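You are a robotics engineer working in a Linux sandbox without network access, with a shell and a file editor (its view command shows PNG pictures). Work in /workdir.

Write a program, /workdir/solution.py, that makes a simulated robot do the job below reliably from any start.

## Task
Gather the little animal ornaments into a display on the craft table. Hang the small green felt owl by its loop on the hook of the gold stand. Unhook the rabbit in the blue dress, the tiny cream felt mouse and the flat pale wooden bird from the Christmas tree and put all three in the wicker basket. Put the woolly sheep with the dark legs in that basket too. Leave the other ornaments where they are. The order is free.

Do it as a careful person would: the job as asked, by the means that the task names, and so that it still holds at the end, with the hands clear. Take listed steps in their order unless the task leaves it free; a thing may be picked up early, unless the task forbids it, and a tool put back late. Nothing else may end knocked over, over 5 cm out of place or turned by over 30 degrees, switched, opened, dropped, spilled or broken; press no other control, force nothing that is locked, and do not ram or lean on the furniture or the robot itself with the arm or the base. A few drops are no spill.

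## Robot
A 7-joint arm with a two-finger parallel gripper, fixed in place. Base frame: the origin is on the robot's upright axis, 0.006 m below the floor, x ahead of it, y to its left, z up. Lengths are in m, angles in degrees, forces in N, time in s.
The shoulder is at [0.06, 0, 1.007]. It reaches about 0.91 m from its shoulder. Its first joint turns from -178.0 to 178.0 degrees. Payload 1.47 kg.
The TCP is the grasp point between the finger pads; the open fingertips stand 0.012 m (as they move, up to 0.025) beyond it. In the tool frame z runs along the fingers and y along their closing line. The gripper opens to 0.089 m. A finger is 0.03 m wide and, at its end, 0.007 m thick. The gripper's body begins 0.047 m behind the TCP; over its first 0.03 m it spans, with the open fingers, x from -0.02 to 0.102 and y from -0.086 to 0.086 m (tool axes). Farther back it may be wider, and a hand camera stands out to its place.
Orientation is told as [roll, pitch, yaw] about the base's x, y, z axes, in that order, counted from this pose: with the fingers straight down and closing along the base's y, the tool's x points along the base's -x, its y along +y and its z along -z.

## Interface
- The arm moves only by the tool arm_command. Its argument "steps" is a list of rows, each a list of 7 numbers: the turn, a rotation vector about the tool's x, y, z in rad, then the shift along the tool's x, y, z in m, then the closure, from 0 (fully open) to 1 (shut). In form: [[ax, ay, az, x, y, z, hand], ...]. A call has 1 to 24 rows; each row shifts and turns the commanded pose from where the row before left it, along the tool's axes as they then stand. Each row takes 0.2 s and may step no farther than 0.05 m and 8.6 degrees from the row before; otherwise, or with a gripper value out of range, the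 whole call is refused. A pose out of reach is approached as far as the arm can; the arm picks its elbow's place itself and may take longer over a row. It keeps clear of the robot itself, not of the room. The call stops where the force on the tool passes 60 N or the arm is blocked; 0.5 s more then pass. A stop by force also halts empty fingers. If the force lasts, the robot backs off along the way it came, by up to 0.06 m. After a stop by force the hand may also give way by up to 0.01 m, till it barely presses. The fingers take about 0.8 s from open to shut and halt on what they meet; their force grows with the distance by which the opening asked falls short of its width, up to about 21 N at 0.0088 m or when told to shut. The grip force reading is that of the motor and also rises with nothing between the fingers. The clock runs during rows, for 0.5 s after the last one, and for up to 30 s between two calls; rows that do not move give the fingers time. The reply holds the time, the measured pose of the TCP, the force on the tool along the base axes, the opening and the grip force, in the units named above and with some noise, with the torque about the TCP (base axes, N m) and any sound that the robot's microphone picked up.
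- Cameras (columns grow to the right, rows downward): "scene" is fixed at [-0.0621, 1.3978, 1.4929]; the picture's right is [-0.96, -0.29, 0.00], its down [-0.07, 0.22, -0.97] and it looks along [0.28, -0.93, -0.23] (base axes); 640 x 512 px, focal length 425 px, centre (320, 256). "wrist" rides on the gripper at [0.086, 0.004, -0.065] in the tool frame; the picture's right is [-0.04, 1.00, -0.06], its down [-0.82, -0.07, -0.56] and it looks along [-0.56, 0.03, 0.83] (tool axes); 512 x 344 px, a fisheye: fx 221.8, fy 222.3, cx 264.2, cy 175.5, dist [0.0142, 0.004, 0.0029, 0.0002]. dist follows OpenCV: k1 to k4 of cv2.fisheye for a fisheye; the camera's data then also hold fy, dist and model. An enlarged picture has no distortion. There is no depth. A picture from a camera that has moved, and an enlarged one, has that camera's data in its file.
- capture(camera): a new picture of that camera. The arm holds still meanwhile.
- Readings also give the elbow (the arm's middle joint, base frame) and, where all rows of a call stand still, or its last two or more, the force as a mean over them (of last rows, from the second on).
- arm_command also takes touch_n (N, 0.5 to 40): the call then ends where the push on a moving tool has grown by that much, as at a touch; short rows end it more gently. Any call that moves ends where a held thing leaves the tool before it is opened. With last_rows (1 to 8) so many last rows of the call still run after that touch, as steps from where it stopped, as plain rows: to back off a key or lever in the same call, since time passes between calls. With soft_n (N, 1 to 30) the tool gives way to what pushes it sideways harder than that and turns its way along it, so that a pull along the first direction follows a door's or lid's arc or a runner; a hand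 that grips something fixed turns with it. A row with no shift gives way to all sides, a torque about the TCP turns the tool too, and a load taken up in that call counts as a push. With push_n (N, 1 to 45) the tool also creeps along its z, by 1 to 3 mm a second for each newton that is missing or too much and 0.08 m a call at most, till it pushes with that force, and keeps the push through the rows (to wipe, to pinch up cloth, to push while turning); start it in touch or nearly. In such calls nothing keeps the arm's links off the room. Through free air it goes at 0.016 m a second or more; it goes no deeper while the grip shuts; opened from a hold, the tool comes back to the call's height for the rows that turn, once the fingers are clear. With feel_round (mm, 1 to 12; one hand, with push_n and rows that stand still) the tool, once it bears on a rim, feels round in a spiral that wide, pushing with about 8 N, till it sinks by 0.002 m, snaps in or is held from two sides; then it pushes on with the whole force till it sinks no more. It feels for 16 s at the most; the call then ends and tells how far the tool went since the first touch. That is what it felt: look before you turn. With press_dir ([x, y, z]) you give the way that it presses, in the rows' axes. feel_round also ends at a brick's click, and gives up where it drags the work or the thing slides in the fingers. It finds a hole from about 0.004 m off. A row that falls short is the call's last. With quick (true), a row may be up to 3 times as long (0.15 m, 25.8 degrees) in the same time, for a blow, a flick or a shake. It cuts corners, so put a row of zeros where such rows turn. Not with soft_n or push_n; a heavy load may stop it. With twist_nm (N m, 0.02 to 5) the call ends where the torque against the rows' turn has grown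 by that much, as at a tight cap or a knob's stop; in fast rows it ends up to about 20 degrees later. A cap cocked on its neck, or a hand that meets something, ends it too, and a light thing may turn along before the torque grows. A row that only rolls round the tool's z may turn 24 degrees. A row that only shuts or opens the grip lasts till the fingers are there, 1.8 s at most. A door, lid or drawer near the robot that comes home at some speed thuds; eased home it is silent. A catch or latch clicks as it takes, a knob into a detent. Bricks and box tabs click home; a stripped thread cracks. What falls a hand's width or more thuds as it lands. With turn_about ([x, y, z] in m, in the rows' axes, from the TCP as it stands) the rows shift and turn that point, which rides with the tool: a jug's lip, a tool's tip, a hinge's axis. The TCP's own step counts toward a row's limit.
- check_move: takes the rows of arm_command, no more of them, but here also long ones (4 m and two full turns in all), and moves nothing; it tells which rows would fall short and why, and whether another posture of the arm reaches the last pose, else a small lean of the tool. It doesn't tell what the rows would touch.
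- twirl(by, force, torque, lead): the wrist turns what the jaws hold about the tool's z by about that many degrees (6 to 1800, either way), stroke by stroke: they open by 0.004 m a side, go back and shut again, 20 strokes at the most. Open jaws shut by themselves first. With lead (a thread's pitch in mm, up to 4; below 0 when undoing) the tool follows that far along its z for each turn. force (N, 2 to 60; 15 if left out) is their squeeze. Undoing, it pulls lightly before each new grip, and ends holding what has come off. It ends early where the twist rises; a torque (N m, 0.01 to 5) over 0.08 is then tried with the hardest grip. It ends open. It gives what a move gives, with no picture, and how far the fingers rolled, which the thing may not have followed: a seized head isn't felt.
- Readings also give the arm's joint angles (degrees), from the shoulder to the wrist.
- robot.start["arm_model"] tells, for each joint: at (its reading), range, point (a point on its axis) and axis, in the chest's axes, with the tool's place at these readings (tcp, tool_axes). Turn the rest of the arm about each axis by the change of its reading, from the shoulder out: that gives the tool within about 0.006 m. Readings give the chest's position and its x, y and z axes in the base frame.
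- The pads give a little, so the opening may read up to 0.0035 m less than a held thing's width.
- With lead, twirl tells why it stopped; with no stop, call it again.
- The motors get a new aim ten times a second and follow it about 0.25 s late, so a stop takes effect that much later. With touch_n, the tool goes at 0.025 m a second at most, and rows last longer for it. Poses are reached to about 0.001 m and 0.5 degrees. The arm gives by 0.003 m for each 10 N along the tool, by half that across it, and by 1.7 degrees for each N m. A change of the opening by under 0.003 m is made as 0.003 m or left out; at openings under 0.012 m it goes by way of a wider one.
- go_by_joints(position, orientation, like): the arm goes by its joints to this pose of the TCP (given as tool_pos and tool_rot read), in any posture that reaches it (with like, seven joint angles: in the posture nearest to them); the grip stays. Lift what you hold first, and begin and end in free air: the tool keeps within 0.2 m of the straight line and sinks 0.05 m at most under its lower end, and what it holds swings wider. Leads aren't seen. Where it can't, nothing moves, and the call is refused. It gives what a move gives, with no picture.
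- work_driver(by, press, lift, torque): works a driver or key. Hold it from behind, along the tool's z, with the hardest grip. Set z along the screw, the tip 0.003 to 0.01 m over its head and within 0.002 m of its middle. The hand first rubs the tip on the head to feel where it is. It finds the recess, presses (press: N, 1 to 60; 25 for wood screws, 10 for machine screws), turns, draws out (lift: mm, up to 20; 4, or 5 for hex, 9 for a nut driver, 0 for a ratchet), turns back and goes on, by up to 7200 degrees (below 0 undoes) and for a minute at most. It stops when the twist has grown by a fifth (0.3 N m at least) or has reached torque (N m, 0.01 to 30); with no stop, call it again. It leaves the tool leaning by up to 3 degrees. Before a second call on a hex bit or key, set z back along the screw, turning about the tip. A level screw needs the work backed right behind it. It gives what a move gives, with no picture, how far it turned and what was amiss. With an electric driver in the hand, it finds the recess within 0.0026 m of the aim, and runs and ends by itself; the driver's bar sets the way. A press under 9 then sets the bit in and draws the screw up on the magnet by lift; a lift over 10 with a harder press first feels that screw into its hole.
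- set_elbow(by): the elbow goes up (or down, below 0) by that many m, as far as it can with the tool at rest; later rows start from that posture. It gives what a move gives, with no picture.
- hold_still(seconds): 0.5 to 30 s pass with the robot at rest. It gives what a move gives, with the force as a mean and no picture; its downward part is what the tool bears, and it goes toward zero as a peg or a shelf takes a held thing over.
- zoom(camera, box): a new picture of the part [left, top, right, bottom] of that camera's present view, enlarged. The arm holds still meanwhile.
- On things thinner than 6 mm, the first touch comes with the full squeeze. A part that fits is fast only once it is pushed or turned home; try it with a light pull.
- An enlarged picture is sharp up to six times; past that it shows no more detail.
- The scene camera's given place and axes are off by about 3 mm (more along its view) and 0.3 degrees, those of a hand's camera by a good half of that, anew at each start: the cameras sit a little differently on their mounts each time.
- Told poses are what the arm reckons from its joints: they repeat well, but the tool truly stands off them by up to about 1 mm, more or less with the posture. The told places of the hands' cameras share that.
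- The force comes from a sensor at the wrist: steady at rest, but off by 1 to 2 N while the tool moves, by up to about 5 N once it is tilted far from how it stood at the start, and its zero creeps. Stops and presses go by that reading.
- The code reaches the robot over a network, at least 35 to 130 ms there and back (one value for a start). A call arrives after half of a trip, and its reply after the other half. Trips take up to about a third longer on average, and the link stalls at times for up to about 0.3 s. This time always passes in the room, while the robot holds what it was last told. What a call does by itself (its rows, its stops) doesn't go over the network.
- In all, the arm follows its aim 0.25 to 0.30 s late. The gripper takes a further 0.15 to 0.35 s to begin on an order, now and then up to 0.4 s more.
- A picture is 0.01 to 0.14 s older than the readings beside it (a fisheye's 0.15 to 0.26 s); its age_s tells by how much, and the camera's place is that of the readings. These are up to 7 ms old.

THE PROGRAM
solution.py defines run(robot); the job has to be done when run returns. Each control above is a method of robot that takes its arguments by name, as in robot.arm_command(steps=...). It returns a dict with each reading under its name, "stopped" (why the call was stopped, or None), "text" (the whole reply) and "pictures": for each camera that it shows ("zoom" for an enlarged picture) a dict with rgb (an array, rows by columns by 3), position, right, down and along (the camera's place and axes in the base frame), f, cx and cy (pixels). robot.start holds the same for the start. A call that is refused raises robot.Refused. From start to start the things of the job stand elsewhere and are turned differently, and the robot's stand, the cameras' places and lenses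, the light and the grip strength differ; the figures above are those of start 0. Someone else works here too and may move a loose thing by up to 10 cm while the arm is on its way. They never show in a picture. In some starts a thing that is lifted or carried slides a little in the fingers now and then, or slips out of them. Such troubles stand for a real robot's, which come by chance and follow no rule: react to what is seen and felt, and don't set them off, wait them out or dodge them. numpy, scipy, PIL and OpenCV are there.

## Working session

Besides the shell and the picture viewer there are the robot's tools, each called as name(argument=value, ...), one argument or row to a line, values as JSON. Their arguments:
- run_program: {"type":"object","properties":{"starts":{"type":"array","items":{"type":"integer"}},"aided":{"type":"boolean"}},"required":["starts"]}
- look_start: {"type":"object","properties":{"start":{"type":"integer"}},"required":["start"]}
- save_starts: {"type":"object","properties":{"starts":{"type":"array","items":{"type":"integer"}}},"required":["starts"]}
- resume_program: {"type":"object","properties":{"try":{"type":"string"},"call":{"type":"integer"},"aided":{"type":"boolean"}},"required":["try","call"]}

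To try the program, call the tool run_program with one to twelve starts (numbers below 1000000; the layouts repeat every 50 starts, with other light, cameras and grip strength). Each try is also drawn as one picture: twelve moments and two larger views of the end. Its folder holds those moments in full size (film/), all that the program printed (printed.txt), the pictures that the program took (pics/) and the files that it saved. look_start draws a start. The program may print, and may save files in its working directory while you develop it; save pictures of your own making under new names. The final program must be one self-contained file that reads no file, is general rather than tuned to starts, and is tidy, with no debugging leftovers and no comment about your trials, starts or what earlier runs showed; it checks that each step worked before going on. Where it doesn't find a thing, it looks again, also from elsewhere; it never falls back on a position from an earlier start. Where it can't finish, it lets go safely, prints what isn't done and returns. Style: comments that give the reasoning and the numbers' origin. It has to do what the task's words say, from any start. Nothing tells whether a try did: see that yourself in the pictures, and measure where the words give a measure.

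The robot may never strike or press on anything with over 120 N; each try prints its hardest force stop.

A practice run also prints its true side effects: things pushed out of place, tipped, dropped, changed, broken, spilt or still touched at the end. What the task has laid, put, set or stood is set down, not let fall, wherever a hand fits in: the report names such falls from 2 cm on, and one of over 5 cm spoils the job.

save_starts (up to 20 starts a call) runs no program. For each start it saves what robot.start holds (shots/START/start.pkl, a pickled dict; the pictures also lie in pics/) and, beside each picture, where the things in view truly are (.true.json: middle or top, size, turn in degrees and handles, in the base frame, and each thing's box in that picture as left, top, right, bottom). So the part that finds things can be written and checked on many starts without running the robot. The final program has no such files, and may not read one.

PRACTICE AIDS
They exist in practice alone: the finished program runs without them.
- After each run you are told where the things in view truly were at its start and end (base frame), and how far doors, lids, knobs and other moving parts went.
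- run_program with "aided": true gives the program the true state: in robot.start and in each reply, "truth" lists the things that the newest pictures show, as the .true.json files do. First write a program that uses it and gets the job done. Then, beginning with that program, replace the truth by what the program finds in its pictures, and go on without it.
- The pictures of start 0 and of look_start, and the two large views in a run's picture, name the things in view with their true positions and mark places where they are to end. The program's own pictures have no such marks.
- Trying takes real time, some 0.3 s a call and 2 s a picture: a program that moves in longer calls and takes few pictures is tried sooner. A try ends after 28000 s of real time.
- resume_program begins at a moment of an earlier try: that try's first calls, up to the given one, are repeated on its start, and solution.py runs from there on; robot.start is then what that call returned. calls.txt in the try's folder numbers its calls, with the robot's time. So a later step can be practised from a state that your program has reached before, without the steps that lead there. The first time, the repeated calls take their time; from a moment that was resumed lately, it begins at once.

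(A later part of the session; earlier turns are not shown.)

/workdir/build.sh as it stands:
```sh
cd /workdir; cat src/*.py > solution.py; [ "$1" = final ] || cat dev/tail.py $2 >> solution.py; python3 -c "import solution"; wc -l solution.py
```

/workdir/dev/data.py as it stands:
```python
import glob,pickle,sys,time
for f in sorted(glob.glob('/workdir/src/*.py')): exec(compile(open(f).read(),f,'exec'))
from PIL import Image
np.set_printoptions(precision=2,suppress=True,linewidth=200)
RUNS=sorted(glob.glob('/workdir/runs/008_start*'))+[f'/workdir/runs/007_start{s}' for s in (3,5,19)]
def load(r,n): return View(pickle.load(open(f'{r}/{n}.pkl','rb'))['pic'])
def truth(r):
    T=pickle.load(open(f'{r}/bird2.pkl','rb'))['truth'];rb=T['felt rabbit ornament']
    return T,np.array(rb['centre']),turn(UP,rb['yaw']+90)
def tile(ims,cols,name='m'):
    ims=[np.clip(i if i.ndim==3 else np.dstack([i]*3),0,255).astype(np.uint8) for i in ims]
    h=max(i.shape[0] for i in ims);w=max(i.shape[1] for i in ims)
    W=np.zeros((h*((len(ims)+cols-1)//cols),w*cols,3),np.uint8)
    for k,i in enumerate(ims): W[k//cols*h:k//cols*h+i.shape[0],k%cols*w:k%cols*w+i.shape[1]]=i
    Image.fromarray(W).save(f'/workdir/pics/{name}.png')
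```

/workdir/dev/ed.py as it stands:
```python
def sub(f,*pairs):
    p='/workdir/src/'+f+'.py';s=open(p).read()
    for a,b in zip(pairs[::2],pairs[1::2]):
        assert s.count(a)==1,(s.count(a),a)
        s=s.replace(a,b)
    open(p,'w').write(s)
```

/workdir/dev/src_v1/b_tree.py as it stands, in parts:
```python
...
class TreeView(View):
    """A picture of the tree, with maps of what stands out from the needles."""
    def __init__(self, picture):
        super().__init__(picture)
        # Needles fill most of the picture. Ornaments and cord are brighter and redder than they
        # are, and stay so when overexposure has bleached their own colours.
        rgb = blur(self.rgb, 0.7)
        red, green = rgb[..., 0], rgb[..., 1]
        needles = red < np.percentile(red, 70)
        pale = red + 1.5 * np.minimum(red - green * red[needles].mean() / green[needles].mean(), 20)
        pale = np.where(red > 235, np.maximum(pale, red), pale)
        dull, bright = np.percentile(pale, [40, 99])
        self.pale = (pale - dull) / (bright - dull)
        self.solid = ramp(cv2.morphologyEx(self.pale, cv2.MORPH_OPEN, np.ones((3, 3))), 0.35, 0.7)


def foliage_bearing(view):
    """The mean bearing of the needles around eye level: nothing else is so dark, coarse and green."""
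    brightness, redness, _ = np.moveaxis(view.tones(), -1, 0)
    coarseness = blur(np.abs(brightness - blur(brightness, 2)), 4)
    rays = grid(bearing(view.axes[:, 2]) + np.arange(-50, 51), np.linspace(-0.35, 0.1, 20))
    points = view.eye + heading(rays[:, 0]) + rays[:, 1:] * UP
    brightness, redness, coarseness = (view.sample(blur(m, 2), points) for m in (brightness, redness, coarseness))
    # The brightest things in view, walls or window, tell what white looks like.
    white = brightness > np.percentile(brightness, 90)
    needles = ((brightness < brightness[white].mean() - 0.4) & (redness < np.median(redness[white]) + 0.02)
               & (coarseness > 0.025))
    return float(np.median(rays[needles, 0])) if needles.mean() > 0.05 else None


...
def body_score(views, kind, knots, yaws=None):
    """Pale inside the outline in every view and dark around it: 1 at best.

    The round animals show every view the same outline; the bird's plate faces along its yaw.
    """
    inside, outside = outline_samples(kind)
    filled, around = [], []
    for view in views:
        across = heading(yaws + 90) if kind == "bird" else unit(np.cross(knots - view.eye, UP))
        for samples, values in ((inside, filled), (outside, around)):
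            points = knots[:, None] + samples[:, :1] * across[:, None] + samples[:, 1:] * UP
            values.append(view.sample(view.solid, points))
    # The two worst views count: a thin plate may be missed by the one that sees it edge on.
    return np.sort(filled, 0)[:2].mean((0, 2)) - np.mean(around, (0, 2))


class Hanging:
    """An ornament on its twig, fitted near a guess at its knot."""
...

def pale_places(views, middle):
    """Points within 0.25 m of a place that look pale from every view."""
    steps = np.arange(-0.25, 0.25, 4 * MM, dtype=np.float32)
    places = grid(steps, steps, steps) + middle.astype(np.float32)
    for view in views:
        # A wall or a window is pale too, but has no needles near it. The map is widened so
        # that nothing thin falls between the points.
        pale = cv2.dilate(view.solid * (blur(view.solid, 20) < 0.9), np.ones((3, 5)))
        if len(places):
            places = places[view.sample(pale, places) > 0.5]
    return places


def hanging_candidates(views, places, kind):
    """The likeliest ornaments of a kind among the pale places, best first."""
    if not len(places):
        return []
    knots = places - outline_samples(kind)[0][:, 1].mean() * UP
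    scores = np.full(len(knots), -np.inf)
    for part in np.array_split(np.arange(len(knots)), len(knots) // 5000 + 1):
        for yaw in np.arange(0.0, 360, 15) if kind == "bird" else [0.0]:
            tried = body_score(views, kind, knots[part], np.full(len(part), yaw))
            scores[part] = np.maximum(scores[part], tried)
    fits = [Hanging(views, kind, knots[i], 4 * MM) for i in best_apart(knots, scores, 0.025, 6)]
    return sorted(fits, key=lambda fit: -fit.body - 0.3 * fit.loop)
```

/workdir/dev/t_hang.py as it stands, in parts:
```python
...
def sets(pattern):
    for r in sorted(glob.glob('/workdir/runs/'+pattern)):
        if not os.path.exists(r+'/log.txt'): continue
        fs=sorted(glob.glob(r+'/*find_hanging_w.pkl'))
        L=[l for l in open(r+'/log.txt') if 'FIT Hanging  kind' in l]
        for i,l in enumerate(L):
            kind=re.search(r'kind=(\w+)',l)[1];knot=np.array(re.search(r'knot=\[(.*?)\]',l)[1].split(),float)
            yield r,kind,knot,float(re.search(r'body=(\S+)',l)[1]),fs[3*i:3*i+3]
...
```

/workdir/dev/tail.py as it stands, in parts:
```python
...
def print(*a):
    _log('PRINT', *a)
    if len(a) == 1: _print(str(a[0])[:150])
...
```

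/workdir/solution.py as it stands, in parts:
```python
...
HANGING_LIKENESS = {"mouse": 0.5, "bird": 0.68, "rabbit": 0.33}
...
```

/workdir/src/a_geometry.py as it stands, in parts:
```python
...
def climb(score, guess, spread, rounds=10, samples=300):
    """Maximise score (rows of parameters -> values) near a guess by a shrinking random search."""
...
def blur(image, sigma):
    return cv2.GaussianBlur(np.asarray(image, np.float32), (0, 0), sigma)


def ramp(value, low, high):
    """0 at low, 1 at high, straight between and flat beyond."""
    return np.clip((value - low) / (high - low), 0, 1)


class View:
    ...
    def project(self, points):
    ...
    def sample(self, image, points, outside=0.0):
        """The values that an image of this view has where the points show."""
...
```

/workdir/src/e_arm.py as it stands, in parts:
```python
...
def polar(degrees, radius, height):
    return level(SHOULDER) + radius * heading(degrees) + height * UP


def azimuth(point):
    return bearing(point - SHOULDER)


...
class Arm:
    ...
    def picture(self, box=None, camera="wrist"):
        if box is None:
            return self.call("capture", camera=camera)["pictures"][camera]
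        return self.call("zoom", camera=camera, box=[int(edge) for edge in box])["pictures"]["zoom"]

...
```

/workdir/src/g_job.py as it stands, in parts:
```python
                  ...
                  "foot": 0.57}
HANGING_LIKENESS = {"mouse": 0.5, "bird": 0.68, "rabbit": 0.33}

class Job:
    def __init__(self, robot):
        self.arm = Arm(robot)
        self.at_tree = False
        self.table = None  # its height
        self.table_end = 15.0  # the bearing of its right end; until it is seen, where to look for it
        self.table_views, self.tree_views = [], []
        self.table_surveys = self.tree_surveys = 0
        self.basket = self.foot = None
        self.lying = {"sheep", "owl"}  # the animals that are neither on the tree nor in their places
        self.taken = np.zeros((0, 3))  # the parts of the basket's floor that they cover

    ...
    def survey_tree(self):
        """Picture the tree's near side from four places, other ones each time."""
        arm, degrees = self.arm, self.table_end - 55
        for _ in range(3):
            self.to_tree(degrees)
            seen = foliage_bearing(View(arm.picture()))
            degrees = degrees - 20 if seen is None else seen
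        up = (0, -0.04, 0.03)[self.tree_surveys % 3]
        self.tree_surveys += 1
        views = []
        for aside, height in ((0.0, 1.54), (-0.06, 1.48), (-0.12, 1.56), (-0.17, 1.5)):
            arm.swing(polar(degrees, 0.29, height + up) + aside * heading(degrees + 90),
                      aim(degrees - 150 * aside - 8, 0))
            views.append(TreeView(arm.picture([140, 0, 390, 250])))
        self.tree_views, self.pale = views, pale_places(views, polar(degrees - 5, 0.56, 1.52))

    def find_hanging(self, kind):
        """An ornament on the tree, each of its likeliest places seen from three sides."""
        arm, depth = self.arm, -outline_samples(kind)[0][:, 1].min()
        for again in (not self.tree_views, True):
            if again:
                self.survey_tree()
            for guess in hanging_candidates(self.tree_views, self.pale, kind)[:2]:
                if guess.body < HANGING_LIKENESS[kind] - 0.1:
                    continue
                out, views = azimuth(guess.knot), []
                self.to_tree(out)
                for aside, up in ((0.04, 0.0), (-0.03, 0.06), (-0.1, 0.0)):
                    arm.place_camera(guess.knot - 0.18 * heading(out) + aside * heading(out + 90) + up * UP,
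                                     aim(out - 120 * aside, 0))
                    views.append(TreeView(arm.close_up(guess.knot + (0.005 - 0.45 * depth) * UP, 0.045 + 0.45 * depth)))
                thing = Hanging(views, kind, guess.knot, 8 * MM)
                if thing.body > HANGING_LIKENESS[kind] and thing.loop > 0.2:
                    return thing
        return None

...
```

View /workdir/pics/m.png

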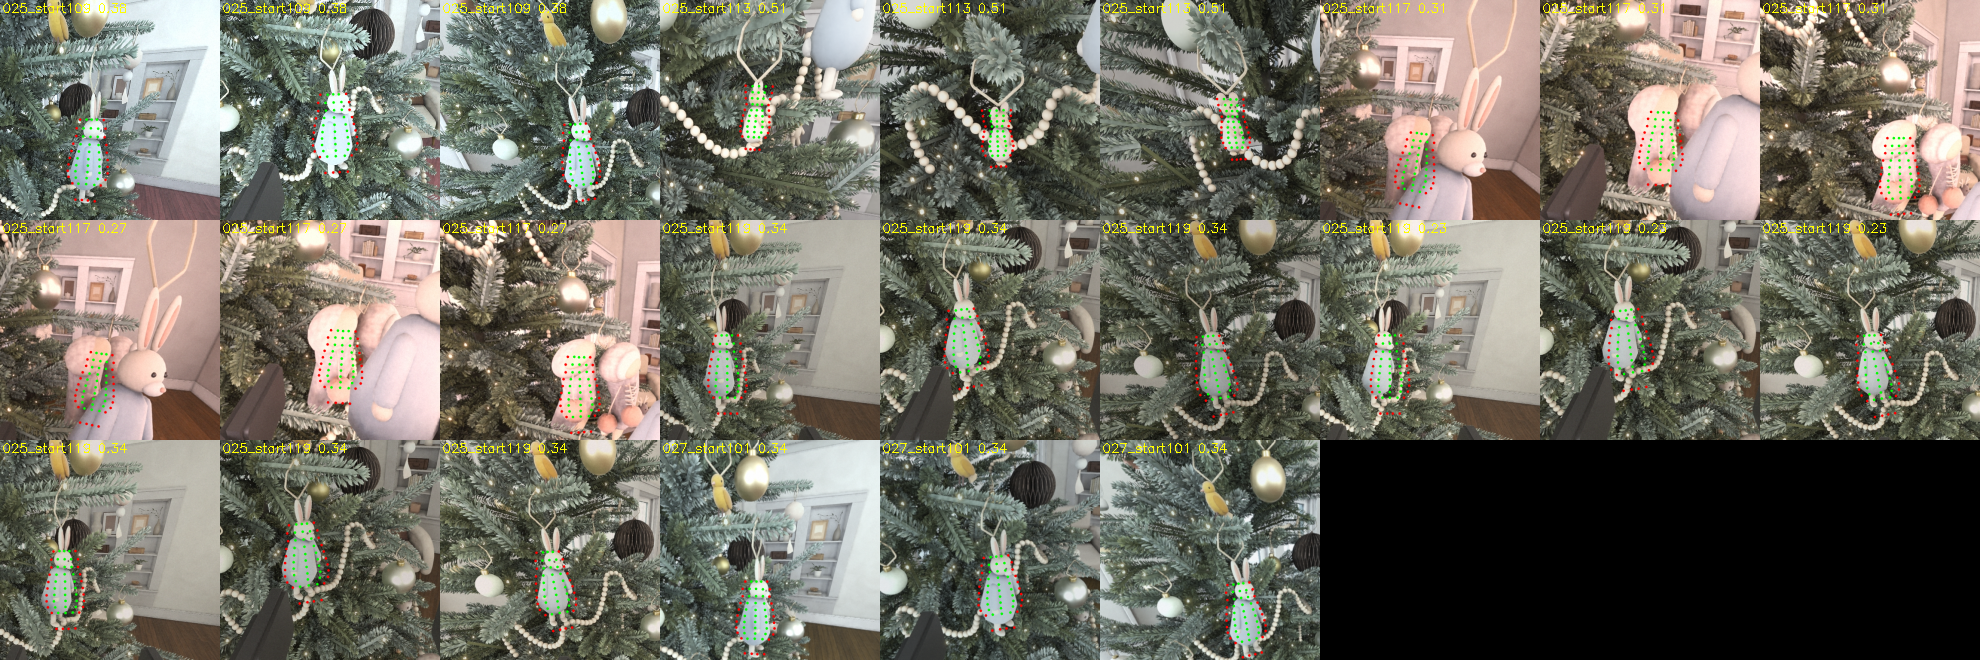

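```bash
cd /workdir/dev; cat > t_hang2.py <<'EOF'
from t_hang import *
def bl(v,k):
    rgb=blur(v.rgb,0.7);r,g,b=np.moveaxis(rgb,-1,0)
    needles=r<np.percentile(r,70)
    p=b+k*np.minimum(b-g*b[needles].mean()/g[needles].mean(),20)
    d,br=np.percentile(p,[40,99]);p=(p-d)/(br-d)
    return ramp(cv2.morphologyEx(p,cv2.MORPH_OPEN,np.ones((3,3))),0.35,0.7)
ims=[]
for r,kind,knot,body,fs in sets('02*'):
    if kind!='rabbit': continue
    V=[TreeView(pickle.load(open(f,'rb'))['pic']) for f in fs];out=[]
    S=[v.solid for v in V]
    for k in (1.5,4):
        for v in V: v.solid=bl(v,k)
        out.append(climb(lambda rows: body_score(V,kind,rows),knot,[0.003]*3,rounds=4)[1])
    print(r[-12:],body,np.array(out))
    if 0.25<body<0.4: ims+=[cv2.resize(i,(220,220),interpolation=cv2.INTER_AREA) for i in (V[0].rgb,S[0]*255,V[0].solid*255)]
tile(ims,9)
EOF
python3 t_hang2.py
```

```text
025_start100 0.42 [0.79 0.81]
025_start101 0.49 [0.78 0.78]
025_start104 0.58 [0.78 0.78]
025_start106 0.53 [0.78 0.8 ]
025_start109 0.38 [0.79 0.78]
025_start111 0.47 [0.78 0.8 ]
025_start111 -0.05 [-0.   -0.02]
025_start111 0.07 [0.07 0.05]
025_start111 0.49 [0.79 0.8 ]
025_start111 0.41 [0.8  0.82]
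025_start111 0.49 [0.78 0.79]
025_start111 0.43 [0.82 0.83]
025_start113 0.51 [0.78 0.77]
025_start117 0.52 [0.78 0.78]
025_start117 -0.01 [0.04 0.04]
025_start117 0.01 [0. 0.]
025_start117 0.31 [0.07 0.01]
025_start117 0.27 [0.08 0.02]
025_start118 0.4 [0.78 0.79]
025_start119 0.39 [0.79 0.8 ]
025_start119 0.34 [0.66 0.67]
025_start119 0.23 [0.57 0.59]
025_start119 0.34 [0.67 0.69]
025_start119 0.01 [0.02 0.01]
025_start119 0.01 [0.03 0.02]
025_start119 0.42 [0.79 0.81]
025_start119 0.42 [0.78 0.81]
027_start101 0.34 [0.79 0.8 ]
027_start117 0.51 [0.79 0.79]
027_start119 0.4 [0.8  0.81]
029_start107 0.43 [0.79 0.8 ]
029_start111 0.54 [0.79 0.8 ]
029_start116 0.42 [0.73 0.75]
029_start118 0.43 [0.81 0.82]
029_start120 0.57 [0.79 0.8 ]
029_start122 0.39 [0.79 0.81]
```

View /workdir/pics/m.png

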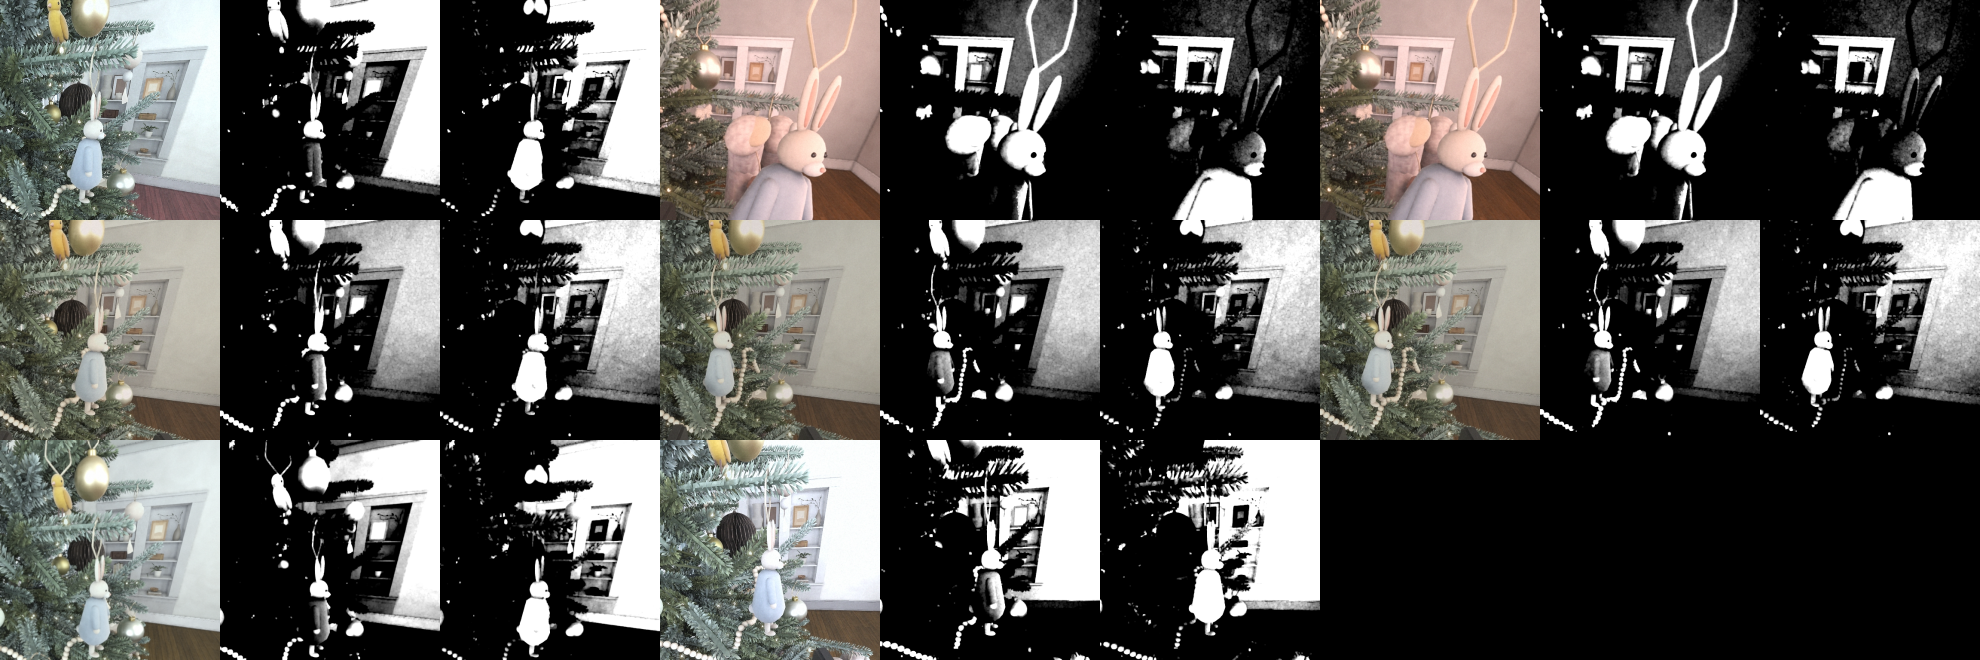

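```bash
cd /workdir/dev; python3 - <<'EOF'
from ed import *
p='/workdir/src/b_tree.py';s=open(p).read()
a=s.index('        # Needles fill most');b=s.index('def foliage_bearing')
s=s[:a]+'''        self.pale = self.stands_out(0)
        cream, blue = (ramp(cv2.morphologyEx(image, cv2.MORPH_OPEN, np.ones((3, 3))), 0.35, 0.7)
                       for image in (self.pale, self.stands_out(2)))
        self.solid = {"mouse": cream, "bird": cream, "rabbit": blue}

    def stands_out(self, channel):
        """How far red (0) or blue (2) rises over that of the needles, which fill most of the picture.

        Brightness counts as well as hue, since overexposure may bleach the ornaments' own colours.
        """
        rgb = blur(self.rgb, 0.7)
        own, green = rgb[..., channel], rgb[..., 1]
        needles = own < np.percentile(own, 70)
        rise = own + 1.5 * np.minimum(own - green * own[needles].mean() / green[needles].mean(), 20)
        rise = np.where(own > 235, np.maximum(rise, own), rise)
        dull, bright = np.percentile(rise, [40, 99])
        return (rise - dull) / (bright - dull)


'''+s[b:]
open(p,'w').write(s)
sub('b_tree','view.sample(view.solid, points))','view.sample(view.solid[kind], points))',
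'''def pale_places(views, middle):
    """Points within 0.25 m of a place that look pale from every view."""''','''def pale_places(views, kind, middle):
    """Points within 0.25 m of a place that have an ornament's colour in every view."""''',
'cv2.dilate(view.solid * (blur(view.solid, 20) < 0.9)','cv2.dilate(view.solid[kind] * (blur(view.solid[kind], 20) < 0.9)',
'''def hanging_candidates(views, places, kind):
    """The likeliest ornaments of a kind among the pale places, best first."""
''','''def hanging_candidates(views, kind, middle):
    """The likeliest ornaments of a kind around a place, best first."""
    places = pale_places(views, kind, middle)
''')
sub('g_job','self.tree_views, self.pale = views, pale_places(views, polar(degrees - 5, 0.56, 1.52))','self.tree_views, self.tree = views, polar(degrees - 5, 0.56, 1.52)',
'hanging_candidates(self.tree_views, self.pale, kind)','hanging_candidates(self.tree_views, kind, self.tree)',
'''        self.basket = self.foot = None
''','''        self.basket = self.foot = None
        self.tree = None  # the middle of what was pictured of it
''','"rabbit": 0.33}','"rabbit": 0.5}')
EOF
cat > t_hang3.py <<'EOF'
from t_hang import *
first={}
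for r,kind,knot,body,fs in sets('02[5-9]*'): first.setdefault((r,kind),(knot,fs))
for (r,kind),(knot,cf) in first.items():
    if kind not in sys.argv[1:]: continue
    fs=[f for f in sorted(glob.glob(r+'/*survey_tree_w.pkl'))][3:7]
    V=[TreeView(pickle.load(open(f,'rb'))['pic']) for f in fs]
    mid=polar(azimuth(V[0].eye)-5,0.56,1.52)
    out=[]
    for var in ((0,1) if kind=='mouse' else (0,)):
        if var:
            for v in V: v.solid['mouse']=v.solid['mouse']*ramp(blur(v.stands_out(2),1),0.05,0.3)
        out+=[[(round(f.body,2),round(f.loop,2),*map(int,np.round((f.knot-knot)*100))) for f in hanging_candidates(V,kind,mid)[:2]]]
    print(r[-12:],kind,*out,flush=True)
EOF
(python3 t_hang3.py mouse > /tmp/a.txt &  python3 t_hang3.py rabbit bird > /tmp/b.txt; wait); cat /tmp/a.txt /tmp/b.txt
```

```text
025_start100 mouse [(0.73, 0.6, 0, 0, 0), (0.27, 0.84, 8, 5, 7)] [(0.73, 0.59, 0, 0, 0), (0.27, 0.84, 8, 5, 7)]
025_start101 mouse [(0.64, 0.44, 0, 0, 0), (0.44, 0.34, 6, -6, 20)] [(0.62, 0.44, 0, 0, 0), (0.44, 0.15, 2, -9, 11)]
025_start104 mouse [(0.63, 0.68, 0, 0, 0), (0.51, 0.12, 13, -4, -6)] [(0.64, 0.68, 0, 0, 0), (0.51, 0.11, 12, -4, -6)]
025_start106 mouse [(0.73, 0.4, 1, 0, 0), (0.27, 0.55, 10, 4, 7)] [(0.73, 0.4, 1, 0, 0), (0.38, 0.09, 12, 6, -7)]
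025_start109 mouse [(0.75, 0.59, 0, 0, 0), (0.26, 0.8, 9, 3, 7)] [(0.75, 0.59, 0, 0, 0), (0.26, 0.8, 9, 3, 7)]
025_start111 mouse [(0.63, 0.54, 0, 0, 0), (0.4, 0.19, -5, 0, -13)] [(0.63, 0.54, 0, 0, 0), (0.38, 0.3, 1, -8, 12)]
025_start113 mouse [(0.7, 0.66, 0, 0, 0), (0.49, 0.12, 12, -3, -6)] [(0.7, 0.67, 0, 0, 0), (0.48, 0.12, 12, -3, -6)]
025_start117 mouse [(0.67, 0.64, 0, 0, 0), (0.5, 0.34, 0, -9, 20)] [(0.67, 0.64, 0, 0, 0), (0.48, 0.16, -5, -7, 11)]
025_start118 mouse [(0.71, 0.57, 0, 0, 0), (0.51, 0.12, 12, 5, -6)] [(0.72, 0.58, 0, 0, 0), (0.5, 0.12, 12, 5, -6)]
025_start119 mouse [(0.75, 0.66, 0, 0, 0), (0.5, 0.13, 11, 6, -6)] [(0.75, 0.66, 0, 0, 0), (0.5, 0.13, 11, 6, -6)]
029_start107 mouse [(0.65, 0.66, 0, 0, 0), (0.37, 0.49, -4, -2, -13)] [(0.65, 0.67, 0, 0, 0), (0.37, 0.48, -4, -2, -13)]
029_start111 mouse [(0.76, 0.5, 0, 0, 0), (0.5, 0.14, 12, 5, -6)] [(0.76, 0.5, 0, 0, 0), (0.46, 0.15, 12, 5, -6)]
029_start116 mouse [(0.74, 0.38, 0, 0, 0), (0.45, 0.19, 7, -7, 19)] [(0.75, 0.38, 0, 0, 0), (0.45, 0.18, 2, -9, 11)]
029_start118 mouse [(0.73, 0.59, 0, 0, 0), (0.52, 0.21, 1, -8, 11)] [(0.73, 0.59, 0, 0, 0), (0.53, 0.21, 1, -8, 11)]
029_start120 mouse [(0.82, 0.54, 0, 0, 0), (0.45, 0.12, 12, 5, -6)] [(0.76, 0.6, 0, 0, 0), (0.44, 0.11, 12, 5, -6)]
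029_start122 mouse [(0.64, 0.61, 0, 0, 0), (0.43, 0.14, 11, 6, -6)] [(0.66, 0.62, 0, 0, 0), (0.36, 0.35, -4, -1, -13)]
025_start100 bird [(0.87, 0.57, 0, 0, 0), (0.67, 0.84, 12, 7, 20)]
025_start100 rabbit [(0.7, 0.81, 0, 0, 0), (0.7, 0.81, 0, 0, 0)]
025_start101 bird [(0.91, 0.37, 0, 0, 0), (0.69, 0.55, 12, 5, 20)]
025_start101 rabbit [(0.67, 0.45, 0, 0, 0), (0.67, 0.45, 0, 0, 0)]
025_start104 bird [(0.79, 0.5, 0, 0, 0), (0.61, 0.75, 13, -5, 20)]
025_start104 rabbit [(0.71, 0.53, 0, 0, -1), (0.71, 0.54, 0, 0, -1)]
025_start106 bird [(0.93, 0.39, 1, 0, 0), (0.65, 0.59, 13, 6, 20)]
025_start106 rabbit [(0.71, 0.61, 1, 0, 0), (0.71, 0.61, 1, 0, 0)]
025_start109 bird [(0.73, 0.54, 0, 0, 0), (0.64, 0.8, 13, 4, 20)]
025_start109 rabbit [(0.71, 0.66, 0, 0, 0), (0.7, 0.66, 0, 0, 0)]
025_start111 bird [(0.75, 0.45, 0, 0, 0), (0.59, 0.63, 12, 5, 20)]
025_start111 rabbit [(0.72, 0.38, 1, 0, 0), (0.72, 0.38, 1, 0, 0)]
025_start113 bird [(0.81, 0.48, 0, 0, 0), (0.64, 0.67, 13, -4, 20)]
025_start113 rabbit [(0.72, 0.52, 0, 0, 0), (0.72, 0.52, 0, 0, 0)]
025_start117 bird [(0.8, 0.34, 0, 0, 0), (0.58, 0.62, 2, -19, 36)]
025_start117 rabbit [(0.74, 0.54, 0, 0, 0), (0.74, 0.54, 0, 0, 0)]
025_start118 bird [(0.81, 0.55, 0, 0, 0), (0.64, 0.81, 13, 5, 20)]
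025_start118 rabbit [(0.72, 0.71, 0, 0, 0), (0.72, 0.72, 0, 0, 0)]
025_start119 bird [(0.73, 0.56, 0, 0, 0), (0.62, 0.82, 12, 6, 20)]
025_start119 rabbit [(0.72, 0.77, 0, 0, 0), (0.72, 0.77, 0, 0, 0)]
027_start101 rabbit [(0.65, 0.4, 0, 0, 0), (0.65, 0.41, 0, 0, 0)]
027_start117 rabbit [(0.7, 0.54, 0, 0, 0), (0.7, 0.54, 0, 0, 0)]
027_start119 rabbit [(0.71, 0.63, 1, 0, 0), (0.71, 0.64, 1, 0, 0)]
029_start107 bird [(0.73, 0.48, 0, 0, 0), (0.61, 0.69, 12, 6, 20)]
029_start107 rabbit [(0.67, 0.3, 0, 0, 0), (0.67, 0.31, 0, 0, 0)]
029_start111 bird [(0.73, 0.52, 0, 0, 0), (0.62, 0.67, 13, 5, 20)]
029_start111 rabbit [(0.71, 0.66, 0, 0, 0), (0.71, 0.66, 0, 0, 0)]
029_start116 bird [(0.94, 0.3, 0, 0, 0), (0.7, 0.41, 12, 5, 20)]
029_start116 rabbit [(0.73, 0.46, -1, 0, 0), (0.73, 0.46, -1, 0, 0)]
029_start118 bird [(0.81, 0.55, 0, 0, 0), (0.62, 0.8, 12, 5, 20)]
029_start118 rabbit [(0.71, 0.68, 0, 0, 0), (0.71, 0.68, 0, 0, 0)]
029_start120 bird [(0.83, 0.51, 0, 0, 0), (0.66, 0.6, 13, 5, 20)]
029_start120 rabbit [(0.77, 0.5, 1, 0, 0), (0.73, 0.6, 1, 0, 0)]
029_start122 bird [(0.82, 0.45, 0, 0, 0), (0.63, 0.71, 12, 6, 20)]
029_start122 rabbit [(0.73, 0.49, 1, 0, 0), (0.73, 0.5, 0, 0, 0)]
```

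```bash
cd /workdir/dev; cat > t_hang4.py <<'EOF'
from t_hang import *
first={}
for r,kind,knot,body,fs in sets('02[5-9]*'):
    if kind=='bird': first.setdefault(r,(knot,fs,body))
ims=[]
for i,(r,(knot,cf,body)) in enumerate(first.items()):
    if i%2!=int(sys.argv[1]): continue
    fs=[f for f in sorted(glob.glob(r+'/*survey_tree_w.pkl'))][3:7]
    V=[TreeView(pickle.load(open(f,'rb'))['pic']) for f in fs]
    C=[TreeView(pickle.load(open(f,'rb'))['pic']) for f in cf]
    mid=polar(azimuth(V[0].eye)-5,0.56,1.52)
    rival=hanging_candidates(V,'bird',mid)[1]
    for v in V+C: v.solid['bird']=v.solid['bird']*ramp(blur(v.stands_out(2),1),0.05,0.3)
    out=[(round(f.body,2),round(f.loop,2),*map(int,np.round((f.knot-knot)*100))) for f in hanging_candidates(V,'bird',mid)[:2]]
    print(r[-12:],*out,body,round(Hanging(C,'bird',knot,0.004).body,2),flush=True)
    if len(ims)<6:
        im=V[1].rgb.copy();cv2.circle(im,tuple(int(x) for x in V[1].project(rival.knot)),4,(255,0,0),-1);ims+=[im,V[1].solid['mouse']*255,V[1].solid['bird']*255]
if sys.argv[1]=='0': tile(ims,3)
EOF
(python3 t_hang4.py 0 > /tmp/a.txt &  python3 t_hang4.py 1 > /tmp/b.txt; wait); cat /tmp/a.txt /tmp/b.txt
```

```text
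025_start100 (0.88, 0.57, 0, 0, 0) (0.64, 0.84, 12, 7, 20) 0.9 0.89
025_start104 (0.79, 0.51, 0, 0, 0) (0.61, 0.75, 13, -5, 20) 0.94 0.93
025_start109 (0.74, 0.54, 0, 0, 0) (0.64, 0.8, 13, 4, 20) 0.9 0.92
025_start113 (0.82, 0.48, 0, 0, 0) (0.65, 0.67, 13, -4, 20) 0.96 0.96
025_start118 (0.82, 0.56, 0, 0, 0) (0.64, 0.8, 13, 5, 20) 0.9 0.9
029_start107 (0.74, 0.47, 0, 0, 0) (0.6, 0.72, 12, 6, 20) 0.91 0.92
029_start116 (0.95, 0.3, 0, 0, 0) (0.7, 0.4, 12, 5, 20) 0.86 0.86
029_start120 (0.85, 0.51, 0, 0, 0) (0.67, 0.61, 13, 5, 20) 0.91 0.92
025_start101 (0.92, 0.36, 0, 0, 0) (0.69, 0.55, 12, 5, 20) 0.91 0.91
025_start106 (0.94, 0.39, 1, 0, 0) (0.66, 0.58, 13, 6, 20) 0.84 0.84
025_start111 (0.78, 0.45, 0, 0, 0) (0.59, 0.62, 12, 5, 20) 0.91 0.91
025_start117 (0.84, 0.34, 0, 0, 0) (0.72, 0.23, 2, -18, 36) 0.88 0.88
025_start119 (0.75, 0.56, 0, 0, 0) (0.63, 0.81, 12, 6, 20) 0.94 0.93
029_start111 (0.75, 0.51, 0, 0, 0) (0.61, 0.67, 13, 5, 20) 0.9 0.91
029_start118 (0.83, 0.55, 0, 0, 0) (0.62, 0.8, 12, 5, 20) 0.94 0.94
029_start122 (0.83, 0.45, 0, 0, 0) (0.63, 0.71, 12, 6, 20) 0.93 0.92
```

View /workdir/pics/m.png

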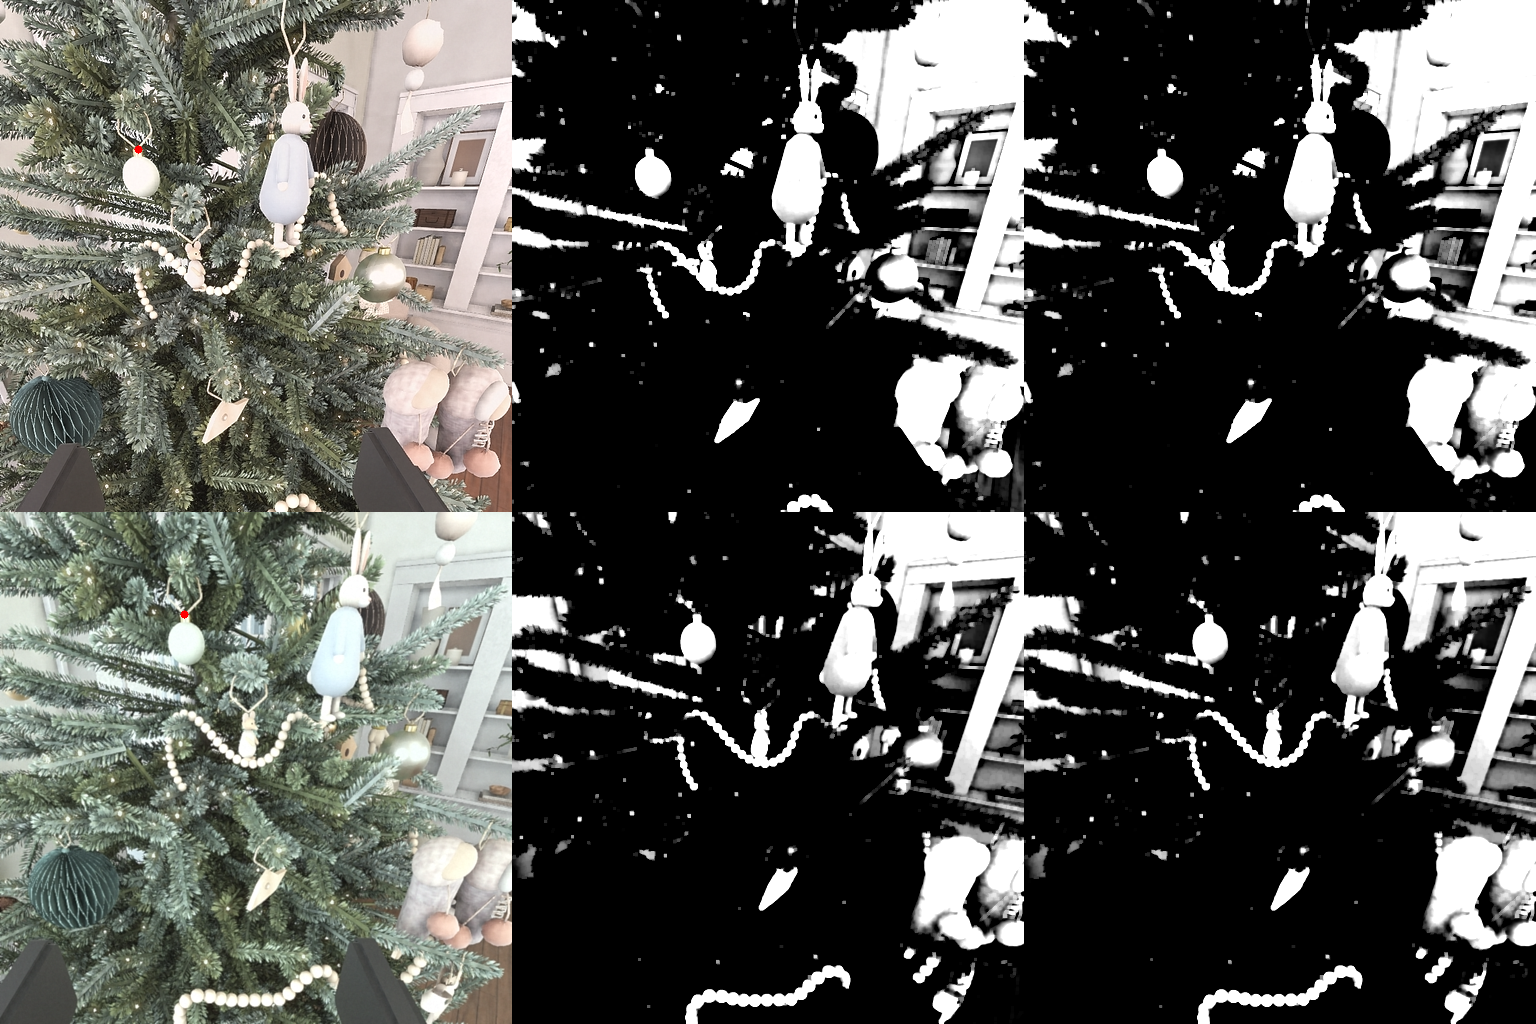

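```bash
cd /workdir/dev; python3 - <<'EOF'
from ed import *
sub('b_tree','''    return sorted(fits, key=lambda fit: -fit.body - 0.3 * fit.loop)''','''    # A loop tells an ornament from a gap in the needles, but a clear one no better than a faint one.
    return sorted(fits, key=lambda fit: -fit.body - 0.3 * min(fit.loop, 0.45))''')
sub('g_job','{"mouse": 0.5, "bird": 0.68, "rabbit": 0.5}','{"mouse": 0.45, "bird": 0.74, "rabbit": 0.5}',
'HANGING_LIKENESS[kind] - 0.1:','0.8 * HANGING_LIKENESS[kind]:','thing.loop > 0.2:','thing.loop > 0.25:')
EOF
cd ..; sh build.sh
```

```text
1430 solution.py
```

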